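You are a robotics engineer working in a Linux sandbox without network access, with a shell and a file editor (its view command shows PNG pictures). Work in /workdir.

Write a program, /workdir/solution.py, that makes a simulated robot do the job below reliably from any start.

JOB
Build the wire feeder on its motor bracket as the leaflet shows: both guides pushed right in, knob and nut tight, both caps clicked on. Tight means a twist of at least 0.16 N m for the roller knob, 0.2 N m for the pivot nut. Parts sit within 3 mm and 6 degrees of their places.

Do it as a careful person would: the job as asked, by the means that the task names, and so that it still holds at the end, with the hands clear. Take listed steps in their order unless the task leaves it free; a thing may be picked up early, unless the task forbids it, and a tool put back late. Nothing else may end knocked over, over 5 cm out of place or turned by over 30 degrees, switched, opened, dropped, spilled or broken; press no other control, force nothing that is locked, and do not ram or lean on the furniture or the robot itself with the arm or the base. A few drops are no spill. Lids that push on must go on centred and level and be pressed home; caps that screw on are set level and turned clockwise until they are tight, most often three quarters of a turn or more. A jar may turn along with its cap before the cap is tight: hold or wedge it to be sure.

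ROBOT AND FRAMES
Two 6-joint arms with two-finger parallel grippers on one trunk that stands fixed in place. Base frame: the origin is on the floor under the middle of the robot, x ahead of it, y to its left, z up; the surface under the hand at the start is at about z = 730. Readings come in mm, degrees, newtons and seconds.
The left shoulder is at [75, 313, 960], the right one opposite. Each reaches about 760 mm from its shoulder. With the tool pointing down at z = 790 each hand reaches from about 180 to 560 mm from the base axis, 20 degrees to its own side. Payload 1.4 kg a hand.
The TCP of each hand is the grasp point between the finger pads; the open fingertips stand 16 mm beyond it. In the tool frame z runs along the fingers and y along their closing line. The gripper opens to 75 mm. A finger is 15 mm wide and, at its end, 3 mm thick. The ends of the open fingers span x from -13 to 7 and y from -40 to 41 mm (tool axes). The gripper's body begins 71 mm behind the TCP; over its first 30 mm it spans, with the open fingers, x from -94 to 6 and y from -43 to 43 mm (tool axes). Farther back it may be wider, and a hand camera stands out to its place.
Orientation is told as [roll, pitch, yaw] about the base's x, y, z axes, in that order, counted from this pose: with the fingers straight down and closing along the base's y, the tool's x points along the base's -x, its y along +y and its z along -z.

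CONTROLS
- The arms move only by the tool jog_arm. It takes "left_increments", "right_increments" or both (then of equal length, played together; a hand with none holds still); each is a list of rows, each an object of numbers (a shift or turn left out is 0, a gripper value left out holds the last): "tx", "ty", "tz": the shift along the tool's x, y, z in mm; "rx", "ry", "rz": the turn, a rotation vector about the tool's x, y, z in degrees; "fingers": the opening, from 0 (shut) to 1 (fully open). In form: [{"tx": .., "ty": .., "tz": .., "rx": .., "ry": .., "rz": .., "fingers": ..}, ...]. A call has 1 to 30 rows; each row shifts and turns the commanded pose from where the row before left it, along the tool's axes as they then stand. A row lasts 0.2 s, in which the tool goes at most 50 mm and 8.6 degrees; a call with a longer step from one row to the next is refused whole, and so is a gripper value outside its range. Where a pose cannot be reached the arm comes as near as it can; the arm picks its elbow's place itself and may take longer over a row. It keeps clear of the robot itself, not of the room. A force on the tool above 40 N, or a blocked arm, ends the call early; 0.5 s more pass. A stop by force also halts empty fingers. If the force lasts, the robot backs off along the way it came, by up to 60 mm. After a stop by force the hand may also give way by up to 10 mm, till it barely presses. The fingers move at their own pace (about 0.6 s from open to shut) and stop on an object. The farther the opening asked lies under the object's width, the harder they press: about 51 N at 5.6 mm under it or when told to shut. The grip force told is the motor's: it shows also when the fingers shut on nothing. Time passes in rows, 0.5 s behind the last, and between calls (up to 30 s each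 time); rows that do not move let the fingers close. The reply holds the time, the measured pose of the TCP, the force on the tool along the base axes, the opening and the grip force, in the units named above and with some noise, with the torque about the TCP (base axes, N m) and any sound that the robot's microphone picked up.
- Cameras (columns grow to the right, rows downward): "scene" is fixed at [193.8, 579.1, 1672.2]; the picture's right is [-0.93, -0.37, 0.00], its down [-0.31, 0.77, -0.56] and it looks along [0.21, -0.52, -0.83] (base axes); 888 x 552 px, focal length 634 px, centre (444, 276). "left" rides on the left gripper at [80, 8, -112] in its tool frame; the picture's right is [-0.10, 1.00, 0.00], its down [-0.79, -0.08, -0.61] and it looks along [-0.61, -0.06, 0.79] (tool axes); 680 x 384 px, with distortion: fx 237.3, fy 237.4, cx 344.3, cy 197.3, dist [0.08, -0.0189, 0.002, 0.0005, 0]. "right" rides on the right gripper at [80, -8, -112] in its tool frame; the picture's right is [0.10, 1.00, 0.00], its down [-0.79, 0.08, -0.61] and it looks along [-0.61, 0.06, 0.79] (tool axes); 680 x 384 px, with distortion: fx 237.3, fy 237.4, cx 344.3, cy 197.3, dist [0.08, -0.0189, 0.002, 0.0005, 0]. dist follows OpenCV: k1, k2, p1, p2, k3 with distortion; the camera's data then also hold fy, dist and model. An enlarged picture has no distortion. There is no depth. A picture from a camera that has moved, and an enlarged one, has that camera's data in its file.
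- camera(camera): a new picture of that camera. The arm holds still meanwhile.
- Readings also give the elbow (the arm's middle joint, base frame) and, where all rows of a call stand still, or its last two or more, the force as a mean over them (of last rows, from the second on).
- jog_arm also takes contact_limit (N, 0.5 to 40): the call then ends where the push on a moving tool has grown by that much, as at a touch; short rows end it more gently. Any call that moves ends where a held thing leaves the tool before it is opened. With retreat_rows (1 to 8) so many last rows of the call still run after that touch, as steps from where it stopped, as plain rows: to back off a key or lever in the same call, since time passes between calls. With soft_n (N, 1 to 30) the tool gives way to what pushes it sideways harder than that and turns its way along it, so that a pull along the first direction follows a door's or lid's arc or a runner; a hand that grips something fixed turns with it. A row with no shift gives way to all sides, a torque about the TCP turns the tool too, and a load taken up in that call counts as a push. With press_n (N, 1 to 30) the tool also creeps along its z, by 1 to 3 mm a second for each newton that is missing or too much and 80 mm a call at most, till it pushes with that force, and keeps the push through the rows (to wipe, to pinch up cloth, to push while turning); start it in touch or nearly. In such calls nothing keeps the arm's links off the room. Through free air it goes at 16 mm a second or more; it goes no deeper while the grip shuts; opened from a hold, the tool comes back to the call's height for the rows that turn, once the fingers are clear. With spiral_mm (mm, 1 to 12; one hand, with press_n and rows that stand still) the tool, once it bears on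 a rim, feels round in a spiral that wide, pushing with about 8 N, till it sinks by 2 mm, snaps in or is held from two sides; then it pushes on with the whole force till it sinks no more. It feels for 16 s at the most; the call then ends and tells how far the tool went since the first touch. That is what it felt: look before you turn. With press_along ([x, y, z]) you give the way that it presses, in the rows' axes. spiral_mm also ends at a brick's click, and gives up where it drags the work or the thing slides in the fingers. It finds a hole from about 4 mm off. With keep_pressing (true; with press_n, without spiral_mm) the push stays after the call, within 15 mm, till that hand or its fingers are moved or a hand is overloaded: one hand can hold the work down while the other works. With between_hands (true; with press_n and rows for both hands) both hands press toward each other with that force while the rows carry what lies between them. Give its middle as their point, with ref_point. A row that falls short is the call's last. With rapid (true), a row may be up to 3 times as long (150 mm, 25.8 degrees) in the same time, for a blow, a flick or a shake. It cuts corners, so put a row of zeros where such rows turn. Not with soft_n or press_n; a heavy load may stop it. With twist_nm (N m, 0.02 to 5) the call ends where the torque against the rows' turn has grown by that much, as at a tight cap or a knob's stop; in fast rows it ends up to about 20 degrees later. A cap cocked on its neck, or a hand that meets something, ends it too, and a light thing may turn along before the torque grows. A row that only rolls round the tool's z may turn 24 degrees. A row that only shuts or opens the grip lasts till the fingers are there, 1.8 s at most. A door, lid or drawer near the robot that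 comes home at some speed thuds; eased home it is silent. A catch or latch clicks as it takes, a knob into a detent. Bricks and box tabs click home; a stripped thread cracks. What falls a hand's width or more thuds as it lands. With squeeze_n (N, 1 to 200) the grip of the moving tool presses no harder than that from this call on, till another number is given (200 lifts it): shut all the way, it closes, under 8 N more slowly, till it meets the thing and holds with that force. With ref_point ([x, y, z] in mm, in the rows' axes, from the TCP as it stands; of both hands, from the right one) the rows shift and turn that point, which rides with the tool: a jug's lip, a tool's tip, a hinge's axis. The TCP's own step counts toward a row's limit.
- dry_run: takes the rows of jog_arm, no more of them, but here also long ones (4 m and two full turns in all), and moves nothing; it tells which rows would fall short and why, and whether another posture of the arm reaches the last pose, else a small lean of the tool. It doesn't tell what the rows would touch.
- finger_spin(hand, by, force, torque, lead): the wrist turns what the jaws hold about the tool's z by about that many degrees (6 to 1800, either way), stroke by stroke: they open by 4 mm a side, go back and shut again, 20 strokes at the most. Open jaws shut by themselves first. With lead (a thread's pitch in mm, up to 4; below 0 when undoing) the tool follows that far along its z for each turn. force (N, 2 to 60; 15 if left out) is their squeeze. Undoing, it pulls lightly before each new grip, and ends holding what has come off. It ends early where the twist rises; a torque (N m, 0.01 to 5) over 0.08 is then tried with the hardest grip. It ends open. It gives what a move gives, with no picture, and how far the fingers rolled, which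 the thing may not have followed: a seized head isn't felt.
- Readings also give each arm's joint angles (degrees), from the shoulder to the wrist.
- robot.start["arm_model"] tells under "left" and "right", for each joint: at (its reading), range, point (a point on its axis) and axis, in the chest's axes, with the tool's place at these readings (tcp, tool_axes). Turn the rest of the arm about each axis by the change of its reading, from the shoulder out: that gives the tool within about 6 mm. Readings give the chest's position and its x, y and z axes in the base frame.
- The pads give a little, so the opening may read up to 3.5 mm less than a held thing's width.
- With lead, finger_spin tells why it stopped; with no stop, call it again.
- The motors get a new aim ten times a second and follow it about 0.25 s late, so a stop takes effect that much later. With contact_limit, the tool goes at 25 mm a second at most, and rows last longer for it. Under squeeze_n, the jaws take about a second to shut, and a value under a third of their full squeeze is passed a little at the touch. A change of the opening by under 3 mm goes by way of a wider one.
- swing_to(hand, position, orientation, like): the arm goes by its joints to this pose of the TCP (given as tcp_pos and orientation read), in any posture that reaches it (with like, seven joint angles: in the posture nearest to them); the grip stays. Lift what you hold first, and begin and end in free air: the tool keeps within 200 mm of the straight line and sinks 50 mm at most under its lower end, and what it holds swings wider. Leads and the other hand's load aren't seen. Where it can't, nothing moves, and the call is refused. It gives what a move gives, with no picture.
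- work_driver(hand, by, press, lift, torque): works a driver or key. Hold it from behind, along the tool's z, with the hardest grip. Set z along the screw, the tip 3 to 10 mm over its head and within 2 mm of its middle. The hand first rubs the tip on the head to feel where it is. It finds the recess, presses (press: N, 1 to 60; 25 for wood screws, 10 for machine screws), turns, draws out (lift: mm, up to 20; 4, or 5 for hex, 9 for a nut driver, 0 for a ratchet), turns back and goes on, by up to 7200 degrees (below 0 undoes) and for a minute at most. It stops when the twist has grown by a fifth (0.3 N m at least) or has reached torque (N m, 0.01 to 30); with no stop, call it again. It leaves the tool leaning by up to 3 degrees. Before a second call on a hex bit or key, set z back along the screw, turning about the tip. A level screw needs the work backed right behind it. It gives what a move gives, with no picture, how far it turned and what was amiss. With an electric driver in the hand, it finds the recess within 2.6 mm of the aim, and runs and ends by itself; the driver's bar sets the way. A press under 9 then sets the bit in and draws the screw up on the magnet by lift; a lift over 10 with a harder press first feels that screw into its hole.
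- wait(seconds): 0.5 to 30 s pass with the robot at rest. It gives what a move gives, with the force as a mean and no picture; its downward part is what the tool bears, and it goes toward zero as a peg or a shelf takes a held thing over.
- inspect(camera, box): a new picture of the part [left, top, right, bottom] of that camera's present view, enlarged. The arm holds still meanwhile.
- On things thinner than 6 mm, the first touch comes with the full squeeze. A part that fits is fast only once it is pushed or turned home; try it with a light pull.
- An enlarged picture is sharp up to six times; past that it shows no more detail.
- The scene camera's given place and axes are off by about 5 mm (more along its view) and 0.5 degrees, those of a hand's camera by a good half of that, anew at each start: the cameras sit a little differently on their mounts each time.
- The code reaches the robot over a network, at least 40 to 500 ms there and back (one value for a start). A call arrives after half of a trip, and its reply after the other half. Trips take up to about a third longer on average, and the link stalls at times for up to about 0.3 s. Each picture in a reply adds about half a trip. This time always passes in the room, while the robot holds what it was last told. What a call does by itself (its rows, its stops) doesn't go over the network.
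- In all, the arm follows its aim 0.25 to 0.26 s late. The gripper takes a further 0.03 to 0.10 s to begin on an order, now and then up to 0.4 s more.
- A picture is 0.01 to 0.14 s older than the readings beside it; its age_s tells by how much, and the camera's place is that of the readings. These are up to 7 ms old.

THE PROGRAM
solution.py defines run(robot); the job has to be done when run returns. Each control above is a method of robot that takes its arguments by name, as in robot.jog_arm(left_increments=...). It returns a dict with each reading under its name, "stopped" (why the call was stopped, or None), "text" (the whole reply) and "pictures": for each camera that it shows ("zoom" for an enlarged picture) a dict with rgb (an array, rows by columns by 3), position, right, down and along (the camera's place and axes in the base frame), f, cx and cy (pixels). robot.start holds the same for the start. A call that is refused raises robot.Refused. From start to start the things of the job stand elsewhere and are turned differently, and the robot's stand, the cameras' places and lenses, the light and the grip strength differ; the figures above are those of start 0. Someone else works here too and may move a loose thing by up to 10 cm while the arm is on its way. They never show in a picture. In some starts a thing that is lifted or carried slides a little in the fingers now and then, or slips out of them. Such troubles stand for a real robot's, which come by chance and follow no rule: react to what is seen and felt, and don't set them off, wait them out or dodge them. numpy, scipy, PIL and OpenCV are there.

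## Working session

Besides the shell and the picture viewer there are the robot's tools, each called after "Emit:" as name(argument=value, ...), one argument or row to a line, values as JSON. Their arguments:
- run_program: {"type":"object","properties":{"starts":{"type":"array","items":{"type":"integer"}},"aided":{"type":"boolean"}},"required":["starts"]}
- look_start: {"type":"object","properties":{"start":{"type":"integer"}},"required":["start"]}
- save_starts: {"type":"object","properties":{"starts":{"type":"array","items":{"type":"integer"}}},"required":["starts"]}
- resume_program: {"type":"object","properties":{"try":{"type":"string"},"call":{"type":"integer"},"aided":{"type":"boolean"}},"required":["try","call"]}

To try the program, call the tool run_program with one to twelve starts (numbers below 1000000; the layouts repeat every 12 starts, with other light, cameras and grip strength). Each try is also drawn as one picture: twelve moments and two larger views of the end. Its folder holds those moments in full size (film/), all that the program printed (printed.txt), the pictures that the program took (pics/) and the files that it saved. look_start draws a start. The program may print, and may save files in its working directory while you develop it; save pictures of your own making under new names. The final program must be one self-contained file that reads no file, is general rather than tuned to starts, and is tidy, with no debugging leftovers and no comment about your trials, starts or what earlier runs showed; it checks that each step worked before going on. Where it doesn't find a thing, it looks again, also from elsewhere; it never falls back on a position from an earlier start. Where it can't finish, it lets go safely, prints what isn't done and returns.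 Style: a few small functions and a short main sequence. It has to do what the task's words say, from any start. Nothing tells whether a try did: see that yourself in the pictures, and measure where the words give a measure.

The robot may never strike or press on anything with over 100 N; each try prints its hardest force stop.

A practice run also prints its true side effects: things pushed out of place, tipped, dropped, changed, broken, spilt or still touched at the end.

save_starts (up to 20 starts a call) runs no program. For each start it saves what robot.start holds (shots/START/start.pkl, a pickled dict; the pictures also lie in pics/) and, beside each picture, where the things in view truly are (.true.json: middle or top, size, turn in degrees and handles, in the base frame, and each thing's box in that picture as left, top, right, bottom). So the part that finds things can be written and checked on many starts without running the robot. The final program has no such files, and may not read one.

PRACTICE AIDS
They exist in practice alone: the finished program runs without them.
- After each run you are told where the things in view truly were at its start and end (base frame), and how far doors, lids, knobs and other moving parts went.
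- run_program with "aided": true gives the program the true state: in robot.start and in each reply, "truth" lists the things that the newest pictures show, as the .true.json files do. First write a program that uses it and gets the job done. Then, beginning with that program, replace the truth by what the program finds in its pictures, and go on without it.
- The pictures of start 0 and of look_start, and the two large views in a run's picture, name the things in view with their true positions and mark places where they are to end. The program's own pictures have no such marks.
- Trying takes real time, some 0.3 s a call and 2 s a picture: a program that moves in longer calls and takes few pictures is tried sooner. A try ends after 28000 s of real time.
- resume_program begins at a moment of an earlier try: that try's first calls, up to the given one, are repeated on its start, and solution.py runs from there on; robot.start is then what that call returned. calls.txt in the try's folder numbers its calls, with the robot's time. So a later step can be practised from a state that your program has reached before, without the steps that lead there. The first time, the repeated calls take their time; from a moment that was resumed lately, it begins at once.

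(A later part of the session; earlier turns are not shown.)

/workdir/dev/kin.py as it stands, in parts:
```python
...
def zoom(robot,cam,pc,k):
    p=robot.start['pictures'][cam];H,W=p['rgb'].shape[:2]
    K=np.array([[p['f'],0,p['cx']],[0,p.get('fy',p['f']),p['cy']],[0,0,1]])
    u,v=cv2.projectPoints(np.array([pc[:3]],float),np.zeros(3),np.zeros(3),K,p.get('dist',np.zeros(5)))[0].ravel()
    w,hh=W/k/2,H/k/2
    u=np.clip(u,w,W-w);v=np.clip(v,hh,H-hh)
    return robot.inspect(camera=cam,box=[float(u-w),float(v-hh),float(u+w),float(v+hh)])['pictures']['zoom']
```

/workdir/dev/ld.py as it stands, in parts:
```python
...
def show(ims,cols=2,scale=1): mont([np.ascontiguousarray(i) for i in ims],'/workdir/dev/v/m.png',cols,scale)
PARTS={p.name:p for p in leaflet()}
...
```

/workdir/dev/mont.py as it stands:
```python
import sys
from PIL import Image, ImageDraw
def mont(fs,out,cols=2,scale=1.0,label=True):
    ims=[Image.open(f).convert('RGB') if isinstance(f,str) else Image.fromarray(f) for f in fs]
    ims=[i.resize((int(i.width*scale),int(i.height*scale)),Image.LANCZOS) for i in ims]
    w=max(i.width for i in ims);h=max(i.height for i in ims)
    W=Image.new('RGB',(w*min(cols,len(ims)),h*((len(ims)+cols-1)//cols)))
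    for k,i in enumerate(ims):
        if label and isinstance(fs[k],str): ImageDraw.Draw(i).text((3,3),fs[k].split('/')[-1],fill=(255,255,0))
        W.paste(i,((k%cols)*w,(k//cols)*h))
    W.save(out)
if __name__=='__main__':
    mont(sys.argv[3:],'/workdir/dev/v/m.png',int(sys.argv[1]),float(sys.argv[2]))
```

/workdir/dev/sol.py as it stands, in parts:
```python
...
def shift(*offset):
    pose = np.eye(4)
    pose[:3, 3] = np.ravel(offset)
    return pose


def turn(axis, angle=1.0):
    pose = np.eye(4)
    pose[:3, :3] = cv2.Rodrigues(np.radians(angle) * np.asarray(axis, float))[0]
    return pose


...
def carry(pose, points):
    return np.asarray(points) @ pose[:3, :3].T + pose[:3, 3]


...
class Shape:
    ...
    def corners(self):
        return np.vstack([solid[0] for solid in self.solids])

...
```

Emit:
run_program(
  starts=[84,85,86,87,88,89,90,91,92,93,94,95],
)

```text
start 84: the program ran to its end; ended at 1655 s after 1073 calls; force stops 0; side effects: none; picture: runs/044_start84/film.png
truly, at the start (base frame, mm): feed motor bracket middle [394.0, -7.0, 781.0], turned 84.0 degrees; drive roller middle [610.0, 370.0, 736.0], turned 93.0 degrees; inlet guide middle [468.0, 400.0, 736.0], turned -22.0 degrees; outlet guide middle [446.0, -211.0, 746.0], turned -168.0 degrees; pressure arm middle [368.0, 184.0, 753.0], turned 72.0 degrees; pressure bearing middle [582.0, -36.0, 734.0], turned -13.0 degrees; tension lever middle [601.0, -148.0, 738.0], turned -140.0 degrees; roller knob middle [298.0, 237.0, 738.0], turned -139.0 degrees; pivot nut middle [519.0, 217.0, 747.0], turned 74.0 degrees; bearing cap middle [306.0, -266.0, 736.0], turned -108.0 degrees; lever cap middle [362.0, -237.0, 746.0], turned -179.0 degrees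; roller parts board middle [460.0, 280.0, 742.0], turned -90.0 degrees; lever parts board middle [460.0, -200.0, 742.0], turned -90.0 degrees
truly, at the end (base frame, mm): feed motor bracket middle [393.0, -7.0, 781.0], turned 83.0 degrees; drive roller middle [429.0, -12.0, 808.0], turned 41.0 degrees; inlet guide middle [407.0, -58.0, 807.0], turned -97.0 degrees; outlet guide middle [419.0, 39.0, 807.0], turned 83.0 degrees; pressure arm middle [388.0, -4.0, 810.0], turned 83.0 degrees; pressure bearing middle [399.0, -7.0, 807.0], turned -65.0 degrees; tension lever middle [394.0, 40.0, 820.0], turned 83.0 degrees; roller knob middle [429.0, -11.0, 823.0], turned 3.0 degrees; pivot nut middle [372.0, -49.0, 817.0], turned 70.0 degrees; bearing cap middle [399.0, -7.0, 819.0], turned 20.0 degrees; lever cap middle [445.0, 34.0, 830.0], turned 105.0 degrees; locking peg middle [322.0, -564.0, 747.0], turned -90.0 degrees; castor wheel middle [426.0, -500.0, 746.0], turned to -0.1 degrees (shut 0.0, open 360.0); castor bag middle [433.0, -528.0, 751.0]; castor fork middle [433.0, -520.0, 750.0], turned to -1.6 degrees (shut 0.0, open 360.0); base castor middle [436.0, -539.0, 755.0], turned 174.0 degrees
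truly, parts that move: castor wheel turns from 0 (shut) to 360 (open) degrees: -0.1 at the start, -0.1 to -0 on the way, -0.1 at the end; castor fork turns from 0 (shut) to 360 (open) degrees: -1.6 at the start, -1.6 to -1.5 on the way, -1.6 at the end
Trouble: the drive roller is not to be seen between the fingers.
Trouble: stopped in row 1 (left hand): the held thing left the tool; the commanded pose is now the measured one.
Trouble: the tension lever is not where it was.
The wire feeder is built.

start 85: the program ran to its end; ended at 1134 s after 916 calls; force stops 0; side effects: none; picture: runs/044_start85/film.png
truly, at the start (base frame, mm): feed motor bracket middle [463.0, -117.0, 781.0], turned -87.0 degrees; drive roller middle [236.0, -65.0, 736.0], turned -176.0 degrees; inlet guide middle [487.0, 124.0, 746.0], turned -164.0 degrees; outlet guide middle [456.0, -394.0, 746.0], turned 127.0 degrees; pressure arm middle [366.0, 235.0, 754.0], turned -159.0 degrees; pressure bearing middle [295.0, -183.0, 734.0], turned -86.0 degrees; tension lever middle [285.0, -379.0, 738.0], turned 5.0 degrees; roller knob middle [303.0, -70.0, 738.0], turned 81.0 degrees; pivot nut middle [493.0, 12.0, 737.0], turned -4.0 degrees; bearing cap middle [257.0, -464.0, 736.0], turned -141.0 degrees; lever cap middle [369.0, -481.0, 736.0], turned -7.0 degrees; lever parts board middle [423.0, -324.0, 742.0], turned -96.0 degrees; roller parts board middle [403.0, 154.0, 742.0], turned -103.0 degrees
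truly, at the end (base frame, mm): feed motor bracket middle [462.0, -117.0, 781.0], turned -87.0 degrees; drive roller middle [427.0, -119.0, 808.0], turned -129.0 degrees; outlet guide middle [445.0, -167.0, 807.0], turned -87.0 degrees; pressure arm middle [468.0, -118.0, 810.0], turned -87.0 degrees; pressure bearing middle [456.0, -118.0, 807.0], turned -153.0 degrees; tension lever middle [470.0, -164.0, 820.0], turned -87.0 degrees; roller knob middle [426.0, -119.0, 823.0], turned 144.0 degrees; pivot nut middle [476.0, -71.0, 817.0], turned 30.0 degrees; bearing cap middle [456.0, -118.0, 819.0], turned -119.0 degrees; lever cap middle [419.0, -166.0, 831.0], turned 136.0 degrees; lever parts board middle [423.0, -324.0, 742.0], turned -96.0 degrees; castor wheel middle [375.0, -651.0, 746.0], turned to -0.1 degrees (shut 0.0, open 360.0); castor fork middle [383.0, -670.0, 750.0], turned to -1.6 degrees (shut 0.0, open 360.0); castor bag middle [383.0, -678.0, 751.0]; locking peg middle [272.0, -714.0, 747.0], turned -90.0 degrees; base castor middle [386.0, -689.0, 755.0], turned 174.0 degrees
truly, parts that move: castor wheel turns from 0 (shut) to 360 (open) degrees: -0.1 at the start, -0.1 to -0.1 on the way, -0.1 at the end; castor fork turns from 0 (shut) to 360 (open) degrees: -1.6 at the start, -1.6 to -1.5 on the way, -1.6 at the end; castor fork turns from 0 (shut) to 360 (open) degrees: -1.5 at the start, -1.5 to -1.5 on the way, -1.5 at the end; castor fork turns from 0 (shut) to 360 (open) degrees: -1.6 at the start, -1.6 to -1.6 on the way, -1.6 at the end
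Trouble: the pressure arm is not where it was.
The wire feeder is built.

start 86: the program ran to its end; ended at 1239 s after 849 calls; force stops 0; side effects: none; picture: runs/044_start86/film.png
truly, at the start (base frame, mm): feed motor bracket middle [404.0, -28.0, 781.0], turned -102.0 degrees; drive roller middle [572.0, 2.0, 736.0], turned -159.0 degrees; inlet guide middle [566.0, 283.0, 736.0], turned -154.0 degrees; outlet guide middle [383.0, -188.0, 736.0], turned -143.0 degrees; pressure arm middle [222.0, 230.0, 744.0], turned -31.0 degrees; pressure bearing middle [286.0, -161.0, 734.0], turned 139.0 degrees; tension lever middle [249.0, -405.0, 738.0], turned -161.0 degrees; roller knob middle [337.0, 140.0, 748.0], turned -90.0 degrees; pivot nut middle [440.0, 120.0, 747.0], turned 38.0 degrees; bearing cap middle [258.0, -306.0, 746.0], turned -8.0 degrees; lever cap middle [356.0, -337.0, 746.0], turned 100.0 degrees; lever parts board middle [359.0, -324.0, 742.0], turned -82.0 degrees; roller parts board middle [410.0, 180.0, 742.0], turned -90.0 degrees
truly, at the end (base frame, mm): feed motor bracket middle [403.0, -27.0, 781.0], turned -103.0 degrees; drive roller middle [369.0, -19.0, 808.0], turned -139.0 degrees; inlet guide middle [395.0, 25.0, 807.0], turned 77.0 degrees; outlet guide middle [373.0, -71.0, 807.0], turned -103.0 degrees; pressure arm middle [408.0, -30.0, 810.0], turned -102.0 degrees; pressure bearing middle [397.0, -26.0, 807.0], turned -176.0 degrees; tension lever middle [399.0, -74.0, 820.0], turned -103.0 degrees; roller knob middle [368.0, -19.0, 823.0], turned -85.0 degrees; pivot nut middle [429.0, 13.0, 817.0], turned 41.0 degrees; bearing cap middle [397.0, -26.0, 819.0], turned -7.0 degrees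; lever cap middle [348.0, -63.0, 831.0], turned 117.0 degrees; lever parts board middle [359.0, -324.0, 742.0], turned -82.0 degrees; castor wheel middle [375.0, -601.0, 746.0], turned to -0.1 degrees (shut 0.0, open 360.0); locking peg middle [272.0, -664.0, 747.0], turned -90.0 degrees; castor bag middle [383.0, -628.0, 751.0]; castor fork middle [383.0, -620.0, 750.0], turned to -1.6 degrees (shut 0.0, open 360.0)
truly, parts that move: castor wheel turns from 0 (shut) to 360 (open) degrees: -0.1 at the start, -0.1 to -0.1 on the way, -0.1 at the end; castor fork turns from 0 (shut) to 360 (open) degrees: -1.6 at the start, -1.6 to -1.5 on the way, -1.6 at the end
The wire feeder is built.

start 87: the program ran to its end; ended at 1114 s after 935 calls; force stops 0; side effects: none; picture: runs/044_start87/film.png
truly, at the start (base frame, mm): feed motor bracket middle [415.0, -29.0, 781.0], turned 42.0 degrees; drive roller middle [242.0, 78.0, 736.0], turned -37.0 degrees; inlet guide middle [560.0, 261.0, 736.0], turned 112.0 degrees; outlet guide middle [449.0, -187.0, 746.0], turned 99.0 degrees; pressure arm middle [340.0, 337.0, 744.0], turned 3.0 degrees; pressure bearing middle [239.0, -50.0, 734.0], turned 109.0 degrees; tension lever middle [281.0, -234.0, 742.0], turned 143.0 degrees; roller knob middle [263.0, 224.0, 738.0], turned 164.0 degrees; pivot nut middle [542.0, 119.0, 737.0], turned 112.0 degrees; bearing cap middle [272.0, -321.0, 736.0], turned 140.0 degrees; lever cap middle [393.0, -375.0, 736.0], turned -60.0 degrees; roller parts board middle [410.0, 230.0, 742.0], turned -90.0 degrees; lever parts board middle [410.0, -250.0, 742.0], turned -90.0 degrees; wire feeder leaflet middle [707.0, 38.0, 863.0], turned -90.0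 degrees
truly, at the end (base frame, mm): feed motor bracket middle [414.0, -29.0, 781.0], turned 41.0 degrees; drive roller middle [438.0, -56.0, 808.0], turned 40.0 degrees; inlet guide middle [390.0, -76.0, 807.0], turned -139.0 degrees; outlet guide middle [465.0, -13.0, 807.0], turned 41.0 degrees; pressure arm middle [412.0, -24.0, 810.0], turned 41.0 degrees; pressure bearing middle [419.0, -34.0, 807.0], turned 175.0 degrees; tension lever middle [446.0, 6.0, 820.0], turned 40.0 degrees; roller knob middle [438.0, -57.0, 823.0], turned 61.0 degrees; pivot nut middle [370.0, -46.0, 817.0], turned 75.0 degrees; lever cap middle [480.0, -34.0, 831.0], turned -51.0 degrees; locking peg middle [272.0, -614.0, 747.0], turned -90.0 degrees; castor wheel middle [375.0, -551.0, 746.0], turned to -0.1 degrees (shut 0.0, open 360.0); castor bag middle [383.0, -578.0, 751.0]; castor fork middle [383.0, -570.0, 750.0], turned to -1.6 degrees (shut 0.0, open 360.0); base castor middle [386.0, -589.0, 755.0], turned 174.0 degrees; locking peg middle [272.0, -668.0, 747.0], turned -90.0 degrees
truly, parts that move: castor wheel turns from 0 (shut) to 360 (open) degrees: -0.1 at the start, -0.1 to -0.1 on the way, -0.1 at the end; castor fork turns from 0 (shut) to 360 (open) degrees: -1.6 at the start, -1.6 to -1.5 on the way, -1.6 at the end
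The wire feeder is built.

start 88: the program ran to its end; ended at 1367 s after 930 calls; force stops 0; side effects: none; picture: runs/044_start88/film.png
truly, at the start (base frame, mm): feed motor bracket middle [363.0, -101.0, 781.0], turned -83.0 degrees; drive roller middle [458.0, 136.0, 746.0], turned -88.0 degrees; inlet guide middle [462.0, 225.0, 736.0], turned -7.0 degrees; outlet guide middle [512.0, -262.0, 736.0], turned -81.0 degrees; pressure arm middle [339.0, 88.0, 754.0], turned -107.0 degrees; pressure bearing middle [503.0, -479.0, 740.0], turned -82.0 degrees; tension lever middle [284.0, -346.0, 738.0], turned -7.0 degrees; roller knob middle [282.0, 175.0, 748.0], turned -74.0 degrees; pivot nut middle [545.0, 108.0, 737.0], turned 137.0 degrees; bearing cap middle [472.0, -497.0, 736.0], turned -105.0 degrees; lever cap middle [492.0, -438.0, 746.0], turned -79.0 degrees; roller parts board middle [356.0, 130.0, 742.0], turned -103.0 degrees; lever parts board middle [479.0, -387.0, 742.0], turned -79.0 degrees; wire feeder leaflet middle [714.0, -79.0, 863.0], turned -89.0 degrees
truly, at the end (base frame, mm): feed motor bracket middle [363.0, -100.0, 781.0], turned -83.0 degrees; drive roller middle [327.0, -104.0, 808.0], turned 160.0 degrees; inlet guide middle [337.0, -54.0, 807.0], turned 97.0 degrees; outlet guide middle [349.0, -151.0, 807.0], turned -83.0 degrees; pressure arm middle [368.0, -101.0, 810.0], turned -83.0 degrees; pressure bearing middle [356.0, -100.0, 807.0], turned 86.0 degrees; tension lever middle [374.0, -146.0, 820.0], turned -83.0 degrees; roller knob middle [327.0, -104.0, 823.0], turned -60.0 degrees; pivot nut middle [374.0, -54.0, 817.0], turned 100.0 degrees; bearing cap middle [357.0,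 -101.0, 819.0], turned -172.0 degrees; lever cap middle [322.0, -152.0, 831.0], turned 123.0 degrees; castor wheel middle [375.0, -651.0, 746.0], turned to -0.1 degrees (shut 0.0, open 360.0); lever parts board middle [479.0, -387.0, 742.0], turned -79.0 degrees; castor fork middle [383.0, -670.0, 750.0], turned to -1.6 degrees (shut 0.0, open 360.0); castor bag middle [383.0, -678.0, 751.0]; locking peg middle [272.0, -714.0, 747.0], turned -90.0 degrees
truly, parts that move: castor wheel turns from 0 (shut) to 360 (open) degrees: -0.1 at the start, -0.1 to -0 on the way, -0.1 at the end; castor fork turns from 0 (shut) to 360 (open) degrees: -1.6 at the start, -1.6 to -1.5 on the way, -1.6 at the end
The wire feeder is built.

start 89: the program ran to its end; ended at 1598 s after 1030 calls; force stops 0; side effects: none; picture: runs/044_start89/film.png
truly, at the start (base frame, mm): feed motor bracket middle [482.0, -23.0, 781.0], turned -92.0 degrees; drive roller middle [636.0, 63.0, 736.0], turned -162.0 degrees; inlet guide middle [578.0, 370.0, 736.0], turned -102.0 degrees; outlet guide middle [445.0, -179.0, 746.0], turned -146.0 degrees; pressure arm middle [329.0, 305.0, 744.0], turned -107.0 degrees; pressure bearing middle [335.0, -89.0, 734.0], turned -12.0 degrees; tension lever middle [587.0, -197.0, 742.0], turned -74.0 degrees; roller knob middle [333.0, 133.0, 738.0], turned 40.0 degrees; pivot nut middle [518.0, 187.0, 747.0], turned 127.0 degrees; bearing cap middle [307.0, -243.0, 736.0], turned -92.0 degrees; lever cap middle [446.0, -318.0, 746.0], turned 73.0 degrees; roller parts board middle [515.0, 267.0, 742.0], turned -106.0 degrees; lever parts board middle [460.0, -250.0, 742.0], turned -90.0 degrees
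truly, at the end (base frame, mm): feed motor bracket middle [482.0, -23.0, 781.0], turned -92.0 degrees; drive roller middle [446.0, -22.0, 808.0], turned 128.0 degrees; inlet guide middle [464.0, 26.0, 807.0], turned 88.0 degrees; outlet guide middle [460.0, -72.0, 807.0], turned -92.0 degrees; pressure arm middle [487.0, -24.0, 810.0], turned -92.0 degrees; pressure bearing middle [475.0, -23.0, 807.0], turned -148.0 degrees; tension lever middle [486.0, -71.0, 820.0], turned -92.0 degrees; roller knob middle [446.0, -22.0, 823.0], turned -123.0 degrees; pivot nut middle [500.0, 21.0, 817.0], turned 132.0 degrees; bearing cap middle [475.0, -23.0, 819.0], turned -106.0 degrees; lever cap middle [434.0, -69.0, 831.0], turned 7.0 degrees; locking peg middle [322.0, -614.0, 747.0], turned -90.0 degrees; castor wheel middle [425.0, -551.0, 746.0], turned to -0.1 degrees (shut 0.0, open 360.0); castor bag middle [433.0, -578.0, 751.0]; castor fork middle [433.0, -570.0, 750.0], turned to -1.6 degrees (shut 0.0, open 360.0); base castor middle [436.0, -589.0, 755.0], turned 174.0 degrees
truly, parts that move: castor wheel turns from 0 (shut) to 360 (open) degrees: -0.1 at the start, -0.1 to -0 on the way, -0.1 at the end; castor fork turns from 0 (shut) to 360 (open) degrees: -1.6 at the start, -1.6 to -1.5 on the way, -1.6 at the end
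Trouble: the outlet guide is not to be seen between the fingers.
Trouble: stopped in row 1 (right hand): the held thing left the tool; the commanded pose is now the measured one.
Trouble: the pressure bearing has moved.
Trouble: the pressure bearing is not where it was.
The wire feeder is built.

start 90: the program ran to its end; ended at 1193 s after 923 calls; force stops 0; side effects: none; picture: runs/044_start90/film.png
truly, at the start (base frame, mm): feed motor bracket middle [422.0, -55.0, 781.0], turned -45.0 degrees; drive roller middle [542.0, 298.0, 736.0], turned 126.0 degrees; inlet guide middle [515.0, 224.0, 746.0], turned 109.0 degrees; outlet guide middle [422.0, -286.0, 746.0], turned 177.0 degrees; pressure arm middle [318.0, 245.0, 744.0], turned -128.0 degrees; pressure bearing middle [537.0, -262.0, 744.0], turned -88.0 degrees; tension lever middle [563.0, -206.0, 738.0], turned 80.0 degrees; roller knob middle [374.0, 107.0, 748.0], turned -13.0 degrees; pivot nut middle [549.0, 168.0, 747.0], turned -165.0 degrees; bearing cap middle [299.0, -346.0, 736.0], turned 138.0 degrees; lever cap middle [485.0, -461.0, 736.0], turned -177.0 degrees; locking peg middle [322.0, -664.0, 747.0], turned -90.0 degrees; castor wheel middle [425.0, -601.0, 746.0], turned to -0.1 degrees (shut 0.0, open 360.0); castor bag middle [433.0, -628.0, 751.0]; castor fork middle [433.0, -620.0, 750.0], turned to -1.6 degrees (shut 0.0, open 360.0); base castor middle [436.0, -639.0, 755.0], turned 174.0 degrees
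truly, at the end (base frame, mm): feed motor bracket middle [422.0, -55.0, 781.0], turned -45.0 degrees; drive roller middle [396.0, -80.0, 808.0], turned 51.0 degrees; inlet guide middle [373.0, -34.0, 807.0], turned 135.0 degrees; outlet guide middle [442.0, -104.0, 807.0], turned -46.0 degrees; pressure arm middle [427.0, -52.0, 810.0], turned -45.0 degrees; pressure bearing middle [418.0, -59.0, 807.0], turned 22.0 degrees; tension lever middle [459.0, -85.0, 820.0], turned -45.0 degrees; roller knob middle [396.0, -80.0, 823.0], turned 24.0 degrees; pivot nut middle [401.0, -12.0, 817.0], turned -178.0 degrees; bearing cap middle [417.0, -59.0, 819.0], turned 146.0 degrees; lever cap middle [422.0, -121.0, 831.0], turned 58.0 degrees; castor wheel middle [425.0, -601.0, 746.0], turned to -0.1 degrees (shut 0.0, open 360.0); castor fork middle [433.0, -620.0, 750.0], turned to -1.6 degrees (shut 0.0, open 360.0); castor bag middle [433.0, -628.0, 751.0]; lever parts board middle [459.0, -302.0, 742.0], turned -90.0 degrees; base castor middle [436.0, -639.0, 755.0], turned 174.0 degrees
truly, parts that move: castor wheel turns from 0 (shut) to 360 (open) degrees: -0.1 at the start, -0.1 to -0.1 on the way, -0.1 at the end; castor fork turns from 0 (shut) to 360 (open) degrees: -1.6 at the start, -1.6 to -1.5 on the way, -1.6 at the end; castor fork turns from 0 (shut) to 360 (open) degrees: -1.6 at the start, -1.6 to -1.6 on the way, -1.6 at the end; castor fork turns from 0 (shut) to 360 (open) degrees: -1.5 at the start, -1.5 to -1.5 on the way, -1.5 at the end
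Trouble: the drive roller has moved.
Trouble: the drive roller is not where it was.
The wire feeder is built.

start 91: the program ran to its end; ended at 1456 s after 1361 calls; force stops 0; side effects: none; picture: runs/044_start91/film.png
truly, at the start (base frame, mm): feed motor bracket middle [508.0, -21.0, 781.0], turned -80.0 degrees; drive roller middle [465.0, 132.0, 741.0], turned -161.0 degrees; inlet guide middle [512.0, 274.0, 746.0], turned 117.0 degrees; outlet guide middle [332.0, -174.0, 746.0], turned 20.0 degrees; pressure arm middle [568.0, 378.0, 744.0], turned -155.0 degrees; pressure bearing middle [591.0, -196.0, 734.0], turned 125.0 degrees; tension lever middle [261.0, -154.0, 738.0], turned -3.0 degrees; roller knob middle [326.0, 113.0, 738.0], turned 152.0 degrees; pivot nut middle [625.0, 182.0, 737.0], turned -2.0 degrees; bearing cap middle [296.0, -380.0, 736.0], turned -9.0 degrees; lever cap middle [368.0, -295.0, 746.0], turned 52.0 degrees; lever parts board middle [395.0, -243.0, 742.0], turned -82.0 degrees; roller parts board middle [460.0, 230.0, 742.0], turned -90.0 degrees
truly, at the end (base frame, mm): feed motor bracket middle [508.0, -21.0, 781.0], turned -80.0 degrees; drive roller middle [472.0, -28.0, 808.0], turned -135.0 degrees; outlet guide middle [497.0, -73.0, 807.0], turned -80.0 degrees; pressure arm middle [512.0, -22.0, 810.0], turned -81.0 degrees; pressure bearing middle [501.0, -22.0, 807.0], turned 130.0 degrees; tension lever middle [522.0, -67.0, 820.0], turned -80.0 degrees; roller knob middle [473.0, -28.0, 823.0], turned 159.0 degrees; lever cap middle [471.0, -76.0, 831.0], turned -177.0 degrees; castor wheel middle [425.0, -551.0, 746.0], turned to -0.1 degrees (shut 0.0, open 360.0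); castor bag middle [433.0, -578.0, 751.0]; castor fork middle [433.0, -570.0, 750.0], turned to -1.6 degrees (shut 0.0, open 360.0); base castor middle [436.0, -589.0, 755.0], turned 174.0 degrees; lever parts board middle [395.0, -243.0, 742.0], turned -82.0 degrees; peg board middle [322.0, -695.0, 738.0], turned -90.0 degrees; roller parts board middle [460.0, 230.0, 742.0], turned -90.0 degrees; base castor middle [577.0, -532.0, 755.0], turned 8.0 degrees
truly, parts that move: castor wheel turns from 0 (shut) to 360 (open) degrees: -0.1 at the start, -0.1 to -0.1 on the way, -0.1 at the end; castor fork turns from 0 (shut) to 360 (open) degrees: -1.6 at the start, -1.6 to -1.5 on the way, -1.6 at the end
Trouble: the inlet guide is not where it was.
Trouble: stopped in row 9 (left hand): the held thing left the tool; the commanded pose is now the measured one.
The wire feeder is built.

start 92: the program ran to its end; ended at 1094 s after 894 calls; force stops 0; side effects: none; picture: runs/044_start92/film.png
truly, at the start (base frame, mm): feed motor bracket middle [361.0, 54.0, 781.0], turned 18.0 degrees; drive roller middle [545.0, 180.0, 736.0], turned 37.0 degrees; inlet guide middle [483.0, 391.0, 736.0], turned -154.0 degrees; outlet guide middle [389.0, -104.0, 741.0], turned 44.0 degrees; pressure arm middle [330.0, 394.0, 750.0], turned 140.0 degrees; pressure bearing middle [250.0, -179.0, 734.0], turned 10.0 degrees; tension lever middle [470.0, -173.0, 744.0], turned -39.0 degrees; roller knob middle [290.0, 263.0, 748.0], turned 170.0 degrees; pivot nut middle [599.0, 235.0, 737.0], turned -35.0 degrees; bearing cap middle [244.0, -224.0, 736.0], turned 9.0 degrees; lever cap middle [417.0, -267.0, 746.0], turned -149.0 degrees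; roller parts board middle [378.0, 276.0, 742.0], turned -98.0 degrees; lever parts board middle [414.0, -227.0, 742.0], turned -117.0 degrees
truly, at the end (base frame, mm): feed motor bracket middle [361.0, 54.0, 781.0], turned 18.0 degrees; drive roller middle [372.0, 20.0, 808.0], turned 164.0 degrees; inlet guide middle [321.0, 20.0, 807.0], turned -162.0 degrees; outlet guide middle [415.0, 50.0, 807.0], turned 18.0 degrees; pressure arm middle [361.0, 60.0, 810.0], turned 18.0 degrees; pressure bearing middle [364.0, 49.0, 807.0], turned 75.0 degrees; tension lever middle [405.0, 74.0, 820.0], turned 18.0 degrees; roller knob middle [372.0, 20.0, 823.0], turned -103.0 degrees; pivot nut middle [314.0, 56.0, 817.0], turned -74.0 degrees; bearing cap middle [363.0, 48.0, 819.0], turned -152.0 degrees; lever cap middle [420.0, 25.0, 831.0], turned 148.0 degrees; locking peg middle [272.0, -564.0, 747.0], turned -90.0 degrees; castor wheel middle [376.0, -500.0, 746.0], turned to -0.1 degrees (shut 0.0, open 360.0); castor bag middle [383.0, -528.0, 751.0]; castor fork middle [383.0, -520.0, 750.0], turned to -1.6 degrees (shut 0.0, open 360.0); base castor middle [386.0, -539.0, 755.0], turned 174.0 degrees
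truly, parts that move: castor wheel turns from 0 (shut) to 360 (open) degrees: -0.1 at the start, -0.1 to -0.1 on the way, -0.1 at the end; castor fork turns from 0 (shut) to 360 (open) degrees: -1.6 at the start, -1.6 to -1.5 on the way, -1.6 at the end
Trouble: the outlet guide is not where it was.
The wire feeder is built.

start 93: the program ran to its end; ended at 1421 s after 934 calls; force stops 0; side effects: none; picture: runs/044_start93/film.png
truly, at the start (base frame, mm): feed motor bracket middle [410.0, -110.0, 781.0], turned -90.0 degrees; drive roller middle [261.0, 226.0, 736.0], turned -21.0 degrees; inlet guide middle [563.0, 148.0, 736.0], turned 121.0 degrees; outlet guide middle [426.0, -305.0, 746.0], turned 62.0 degrees; pressure arm middle [245.0, 9.0, 744.0], turned -73.0 degrees; pressure bearing middle [571.0, -161.0, 734.0], turned -62.0 degrees; tension lever middle [455.0, -227.0, 738.0], turned 84.0 degrees; roller knob middle [336.0, 11.0, 738.0], turned 64.0 degrees; pivot nut middle [564.0, -17.0, 737.0], turned -21.0 degrees; bearing cap middle [271.0, -328.0, 736.0], turned 139.0 degrees; lever cap middle [412.0, -391.0, 746.0], turned 115.0 degrees; roller parts board middle [410.0, 130.0, 742.0], turned -90.0 degrees; lever parts board middle [472.0, -360.0, 742.0], turned -91.0 degrees
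truly, at the end (base frame, mm): feed motor bracket middle [409.0, -109.0, 781.0], turned -89.0 degrees; drive roller middle [373.0, -109.0, 808.0], turned 72.0 degrees; inlet guide middle [388.0, -61.0, 807.0], turned 91.0 degrees; outlet guide middle [389.0, -159.0, 807.0], turned -89.0 degrees; pressure arm middle [414.0, -111.0, 810.0], turned -89.0 degrees; pressure bearing middle [402.0, -110.0, 807.0], turned 28.0 degrees; tension lever middle [415.0, -156.0, 820.0], turned -89.0 degrees; roller knob middle [373.0, -110.0, 823.0], turned 57.0 degrees; pivot nut middle [424.0, -64.0, 817.0], turned -20.0 degrees; bearing cap middle [402.0, -110.0, 819.0], turned 138.0 degrees; lever cap middle [363.0, -157.0, 831.0], turned 7.0 degrees; castor wheel middle [375.0, -651.0, 746.0], turned to -0.1 degrees (shut 0.0, open 360.0); lever parts board middle [472.0, -360.0, 742.0], turned -91.0 degrees; castor bag middle [383.0, -678.0, 751.0]; locking peg middle [272.0, -714.0, 747.0], turned -90.0 degrees; locking peg middle [272.0, -768.0, 747.0], turned -90.0 degrees
truly, parts that move: castor wheel turns from 0 (shut) to 360 (open) degrees: -0.1 at the start, -0.1 to -0.1 on the way, -0.1 at the end; castor fork turns from 0 (shut) to 360 (open) degrees: -1.6 at the start, -1.6 to -1.5 on the way, -1.6 at the end
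Trouble: the left hand cannot reach that far.
Trouble: the drive roller has moved.
Trouble: the drive roller is not where it was.
The wire feeder is built.

start 94: the program ran to its end; ended at 1507 s after 1048 calls; force stops 0; side effects: none; picture: runs/044_start94/film.png
truly, at the start (base frame, mm): feed motor bracket middle [425.0, 26.0, 781.0], turned -78.0 degrees; drive roller middle [239.0, 23.0, 736.0], turned -164.0 degrees; inlet guide middle [473.0, 369.0, 736.0], turned -155.0 degrees; outlet guide middle [317.0, -267.0, 746.0], turned -10.0 degrees; pressure arm middle [313.0, 253.0, 754.0], turned 138.0 degrees; pressure bearing middle [373.0, -110.0, 734.0], turned -67.0 degrees; tension lever middle [224.0, -131.0, 738.0], turned 104.0 degrees; roller knob middle [251.0, 149.0, 743.0], turned -102.0 degrees; pivot nut middle [542.0, 199.0, 737.0], turned -168.0 degrees; bearing cap middle [177.0, -295.0, 736.0], turned -1.0 degrees; lever cap middle [356.0, -331.0, 746.0], turned -136.0 degrees; roller parts board middle [360.0, 230.0, 742.0], turned -90.0 degrees; lever parts board middle [392.0, -293.0, 742.0], turned -102.0 degrees; wire feeder leaflet middle [678.0, -105.0, 863.0], turned -87.0 degrees
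truly, at the end (base frame, mm): feed motor bracket middle [425.0, 27.0, 781.0], turned -78.0 degrees; drive roller middle [389.0, 19.0, 808.0], turned -159.0 degrees; inlet guide middle [395.0, 71.0, 807.0], turned 102.0 degrees; outlet guide middle [415.0, -25.0, 807.0], turned -79.0 degrees; pressure arm middle [430.0, 26.0, 810.0], turned -78.0 degrees; pressure bearing middle [419.0, 25.0, 807.0], turned 120.0 degrees; tension lever middle [440.0, -18.0, 820.0], turned -78.0 degrees; roller knob middle [389.0, 20.0, 823.0], turned 24.0 degrees; pivot nut middle [431.0, 74.0, 817.0], turned -168.0 degrees; lever cap middle [389.0, -28.0, 831.0], turned 114.0 degrees; castor wheel middle [325.0, -550.0, 746.0], turned to -0.1 degrees (shut 0.0, open 360.0); castor bag middle [333.0, -578.0, 751.0]; castor fork middle [333.0, -570.0, 750.0], turned to -1.6 degrees (shut 0.0, open 360.0); locking peg middle [222.0, -614.0, 747.0], turned -90.0 degrees; base castor middle [336.0, -589.0, 755.0], turned 174.0 degrees; locking peg middle [222.0, -668.0, 747.0], turned -90.0 degrees
truly, parts that move: castor wheel turns from 0 (shut) to 360 (open) degrees: -0.1 at the start, -0.1 to -0.1 on the way, -0.1 at the end; castor fork turns from 0 (shut) to 360 (open) degrees: -1.6 at the start, -1.6 to -1.5 on the way, -1.6 at the end
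The wire feeder is built.

start 95: the program ran to its end; ended at 1338 s after 947 calls; force stops 0; side effects: none; picture: runs/044_start95/film.png
truly, at the start (base frame, mm): feed motor bracket middle [426.0, -57.0, 781.0], turned -83.0 degrees; drive roller middle [483.0, 318.0, 736.0], turned -112.0 degrees; inlet guide middle [620.0, 223.0, 745.0], turned 9.0 degrees; outlet guide middle [544.0, -212.0, 746.0], turned 102.0 degrees; pressure arm middle [527.0, 169.0, 754.0], turned 96.0 degrees; pressure bearing middle [640.0, -185.0, 744.0], turned 77.0 degrees; tension lever middle [602.0, -294.0, 748.0], turned 121.0 degrees; roller knob middle [370.0, 84.0, 738.0], turned 54.0 degrees; pivot nut middle [655.0, 24.0, 737.0], turned 48.0 degrees; bearing cap middle [324.0, -323.0, 736.0], turned -17.0 degrees; lever cap middle [432.0, -371.0, 736.0], turned 14.0 degrees; roller parts board middle [520.0, 183.0, 742.0], turned -92.0 degrees; lever parts board middle [590.0, -252.0, 742.0], turned -90.0 degrees
truly, at the end (base frame, mm): feed motor bracket middle [425.0, -57.0, 781.0], turned -83.0 degrees; drive roller middle [389.0, -61.0, 808.0], turned -164.0 degrees; inlet guide middle [400.0, -10.0, 807.0], turned 97.0 degrees; outlet guide middle [411.0, -108.0, 807.0], turned -84.0 degrees; pressure arm middle [431.0, -57.0, 810.0], turned -83.0 degrees; pressure bearing middle [419.0, -57.0, 807.0], turned 76.0 degrees; tension lever middle [436.0, -103.0, 820.0], turned -83.0 degrees; roller knob middle [390.0, -61.0, 823.0], turned -164.0 degrees; pivot nut middle [436.0, -10.0, 817.0], turned 53.0 degrees; bearing cap middle [419.0, -57.0, 819.0], turned -38.0 degrees; lever cap middle [385.0, -109.0, 831.0], turned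 -104.0 degrees; locking peg middle [372.0, -664.0, 747.0], turned -90.0 degrees; castor wheel middle [475.0, -601.0, 746.0], turned to -0.1 degrees (shut 0.0, open 360.0); castor fork middle [483.0, -620.0, 750.0], turned to -1.6 degrees (shut 0.0, open 360.0); castor bag middle [483.0, -628.0, 751.0]; locking peg middle [372.0, -718.0, 747.0], turned -90.0 degrees
truly, parts that move: castor wheel turns from 0 (shut) to 360 (open) degrees: -0.1 at the start, -0.1 to -0.1 on the way, -0.1 at the end; castor fork turns from 0 (shut) to 360 (open) degrees: -1.6 at the start, -1.6 to -1.5 on the way, -1.6 at the end
Trouble: the roller knob has moved.
Trouble: the roller knob is not where it was.
The wire feeder is built.
```

```bash
cd /workdir/dev; ls ../runs/044_start91; python3 - <<'E'
from ld import *
ims=[]
for s in (85,87,91,94):
    fs=sorted(glob.glob(f'../runs/044_start{s}/pics/*zoom.png'),key=lambda f:int(f.split('/')[-1].split('_')[0]))
    for f in (fs[-4],fs[-2]):
        im=cv2.imread(f)[...,::-1].copy();cv2.putText(im,str(s),(8,30),0,1,(255,255,0),2);ims.append(im)
show(ims,2,.9)
E
tail -3 ../runs/044_start91/calls.txt | cut -c1-200; grep -c -i "snap\|pop\|thud\|crack" ../runs/044*/calls.txt
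```

```text
calls.txt
film
film.png
pics
printed.txt
solution.py
1359 1451.6 s inspect
1360 1452.2 s inspect
1361 1456.0 s jog_arm
../runs/044_start84/calls.txt:0
../runs/044_start85/calls.txt:0
../runs/044_start86/calls.txt:0
../runs/044_start87/calls.txt:0
../runs/044_start88/calls.txt:0
../runs/044_start89/calls.txt:0
../runs/044_start90/calls.txt:0
../runs/044_start91/calls.txt:0
../runs/044_start92/calls.txt:0
../runs/044_start93/calls.txt:0
../runs/044_start94/calls.txt:0
../runs/044_start95/calls.txt:0
```

View /workdir/dev/v/m.png

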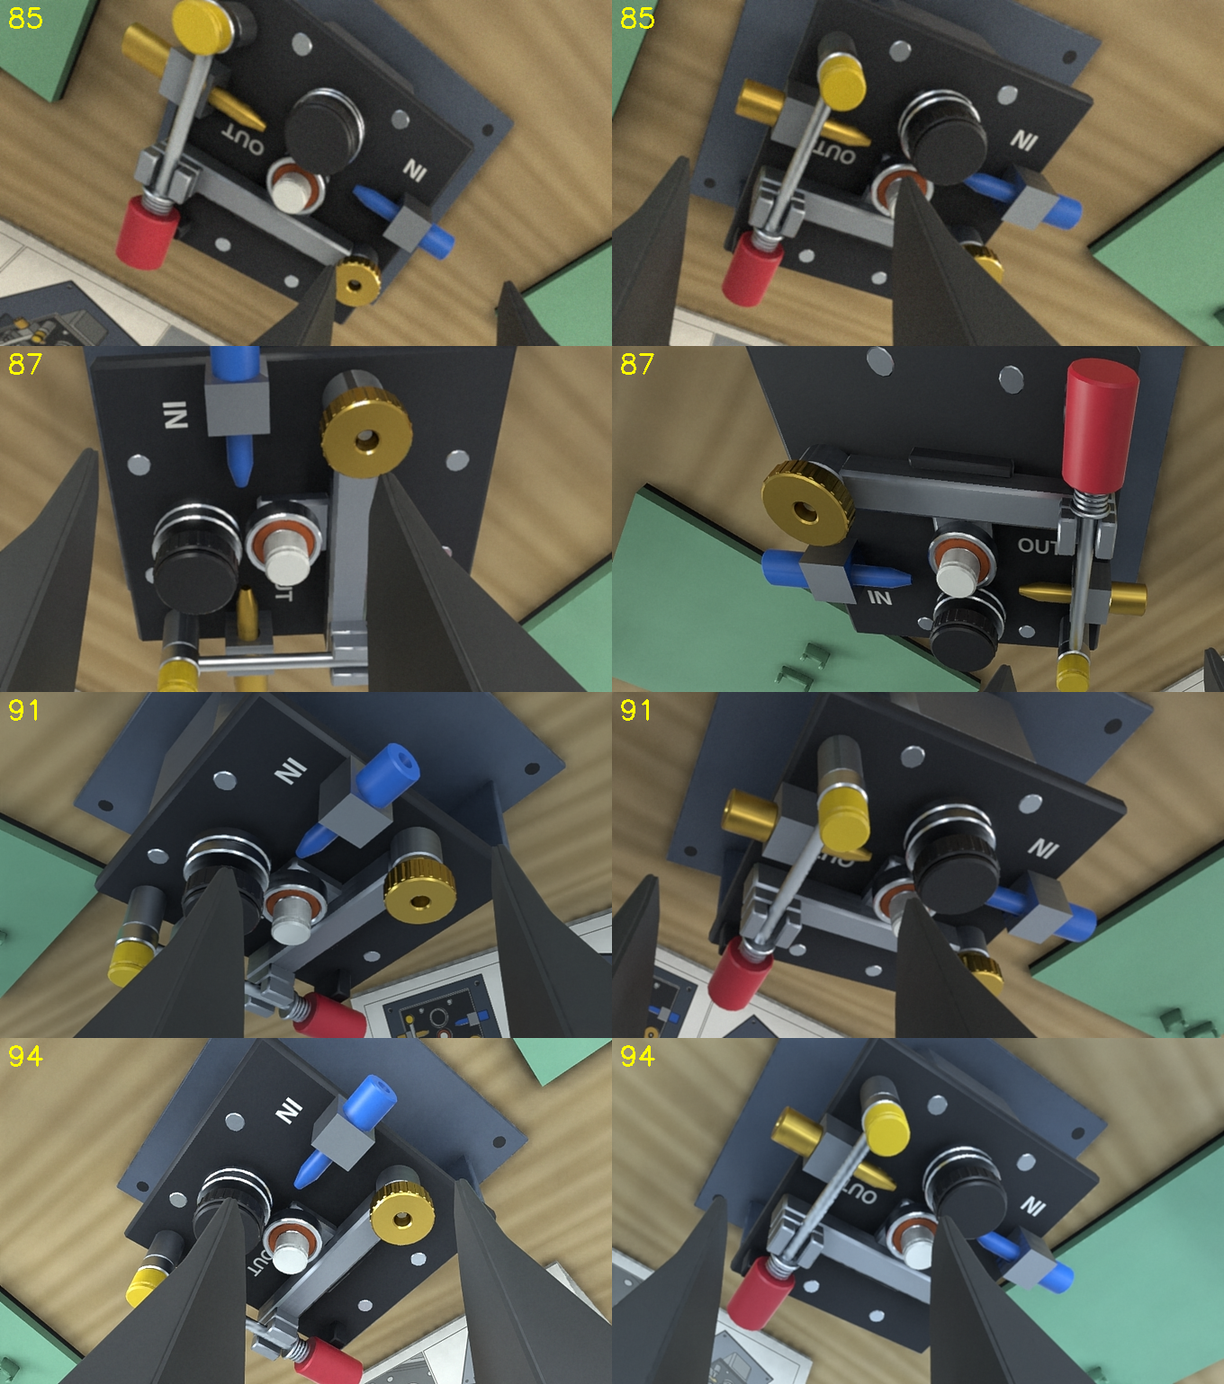

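```bash
cd /workdir/dev; python3 - <<'E'
from ld import *
N=None
# bracket(x,y,yaw), roller, inlet, outlet, arm, bearing, lever, knob, nut, white cap, yellow cap
E={84:[(393,-7,83),(429,-12),(407,-58),(419,39),(388,-4),(399,-7),(394,40),(429,-11),(372,-49),(399,-7),(445,34)],
85:[(462,-117,-87),(427,-119),N,(445,-167),(468,-118),(456,-118),(470,-164),(426,-119),(476,-71),(456,-118),(419,-166)],
86:[(403,-27,-103),(369,-19),(395,25),(373,-71),(408,-30),(397,-26),(399,-74),(368,-19),(429,13),(397,-26),(348,-63)],
87:[(414,-29,41),(438,-56),(390,-76),(465,-13),(412,-24),(419,-34),(446,6),(438,-57),(370,-46),N,(480,-34)],
88:[(363,-100,-83),(327,-104),(337,-54),(349,-151),(368,-101),(356,-100),(374,-146),(327,-104),(374,-54),(357,-101),(322,-152)],
89:[(482,-23,-92),(446,-22),(464,26),(460,-72),(487,-24),(475,-23),(486,-71),(446,-22),(500,21),(475,-23),(434,-69)],
90:[(422,-55,-45),(396,-80),(373,-34),(442,-104),(427,-52),(418,-59),(459,-85),(396,-80),(401,-12),(417,-59),(422,-121)],
91:[(508,-21,-80),(472,-28),N,(497,-73),(512,-22),(501,-22),(522,-67),(473,-28),N,N,(471,-76)],
92:[(361,54,18),(372,20),(321,20),(415,50),(361,60),(364,49),(405,74),(372,20),(314,56),(363,48),(420,25)],
93:[(409,-109,-89),(373,-109),(388,-61),(389,-159),(414,-111),(402,-110),(415,-156),(373,-110),(424,-64),(402,-110),(363,-157)],
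94:[(425,27,-78),(389,19),(395,71),(415,-25),(430,26),(419,25),(440,-18),(389,20),(431,74),N,(389,-28)],
95:[(425,-57,-83),(389,-61),(400,-10),(411,-108),(431,-57),(419,-57),(436,-103),(390,-61),(436,-10),(419,-57),(385,-109)]}
names=['drive roller','inlet guide','outlet guide','pressure arm','pressure bearing','tension lever','roller knob','pivot nut','bearing cap','lever cap']
for s,(b,*P) in E.items():
    B=shift(b[0],b[1],730)@turn(Z,b[2])
    print(s,[None if p is None else round(float(norm(carry(B@PARTS[n].seat,(PARTS[n].corners.max(0)+PARTS[n].corners.min(0))/2)[:2]-p)),1) for n,p in zip(names,P)])
fs=sorted(glob.glob('../runs/044_start91/pics/*zoom.png'),key=lambda f:int(f.split('/')[-1].split('_')[0]));ims=[];print(len(fs))
calls=[int(l.split()[0]) for l in open('../runs/044_start91/calls.txt') if 'inspect' in l][-len(fs):]
for k in np.linspace(0,len(fs)-1,36).astype(int):
    im=cv2.imread(fs[k])[...,::-1].copy();cv2.putText(im,str(calls[k]),(8,60),0,2,(255,255,0),4);ims.append(im)
show(ims,6,.3)
E
```

```text
84 [0.7, 0.2, 0.3, 0.8, 0.8, 1.0, 0.5, 0.8, 0.8, 0.6]
85 [1.0, None, 0.4, 0.9, 0.7, 0.4, 0.1, 0.4, 0.7, 0.6]
86 [1.1, 0.6, 0.8, 0.5, 0.6, 1.0, 0.1, 0.4, 0.6, 0.7]
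87 [0.4, 0.3, 1.4, 0.2, 0.5, 0.3, 0.9, 0.6, None, 1.2]
88 [0.5, 0.3, 0.2, 0.3, 1.1, 0.4, 0.5, 0.9, 0.5, 1.1]
89 [0.3, 0.8, 0.7, 0.8, 0.4, 0.8, 0.3, 0.6, 0.4, 0.7]
90 [0.7, 0.4, 0.6, 0.6, 1.0, 0.8, 0.7, 0.5, 0.9, 0.7]
91 [0.9, None, 0.2, 1.3, 0.6, 0.7, 0.9, None, None, 0.7]
92 [0.3, 0.6, 1.1, 0.7, 1.4, 1.1, 0.3, 1.0, 0.3, 0.2]
93 [0.6, 0.8, 1.0, 0.5, 0.8, 0.5, 0.4, 0.3, 0.8, 0.9]
94 [0.9, 0.3, 0.7, 0.6, 0.6, 0.4, 0.9, 0.5, None, 0.9]
95 [0.5, 1.1, 0.2, 1.2, 1.1, 0.4, 0.8, 0.7, 1.1, 0.3]
555
```

View /workdir/dev/v/m.png

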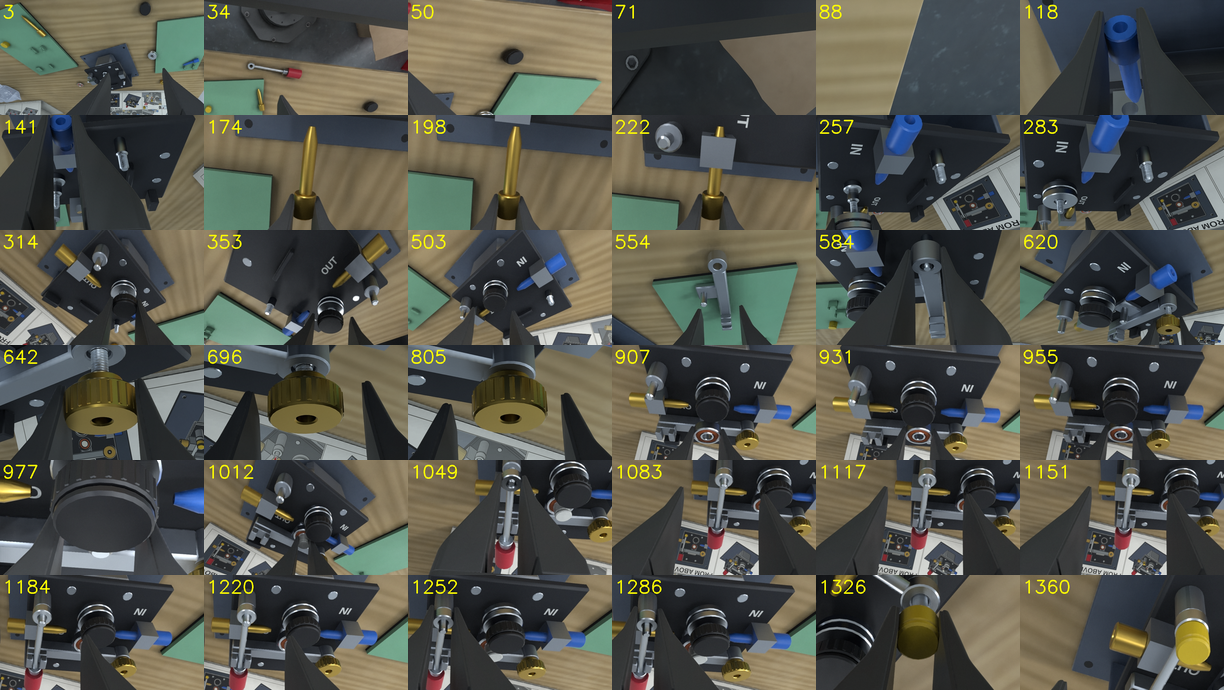

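```bash
cd /workdir; cmp solution.py dev/final_solution.py && echo same; wc -l solution.py; python3 -m py_compile solution.py && echo compiles; grep -nE "open\(|pickle|np\.load|imread|imwrite|\.save\(|truth|/workdir|import " solution.py; grep -niE "start [0-9]|trial|run [0-9]|debug|TODO|XXX" solution.py; ls
```

```text
same
1846 solution.py
compiles
7:import functools
8:import itertools
9:import re
10:from dataclasses import dataclass, field
12:import cv2
13:import numpy as np
14:from numpy.lib.stride_tricks import sliding_window_view
15:from numpy.linalg import inv, norm
16:from scipy import ndimage
17:from scipy.optimize import least_squares
18:from scipy.spatial import ConvexHull, KDTree
19:from scipy.spatial.transform import Rotation
__pycache__
dev
pics
runs
shots
solution.py
start0
```

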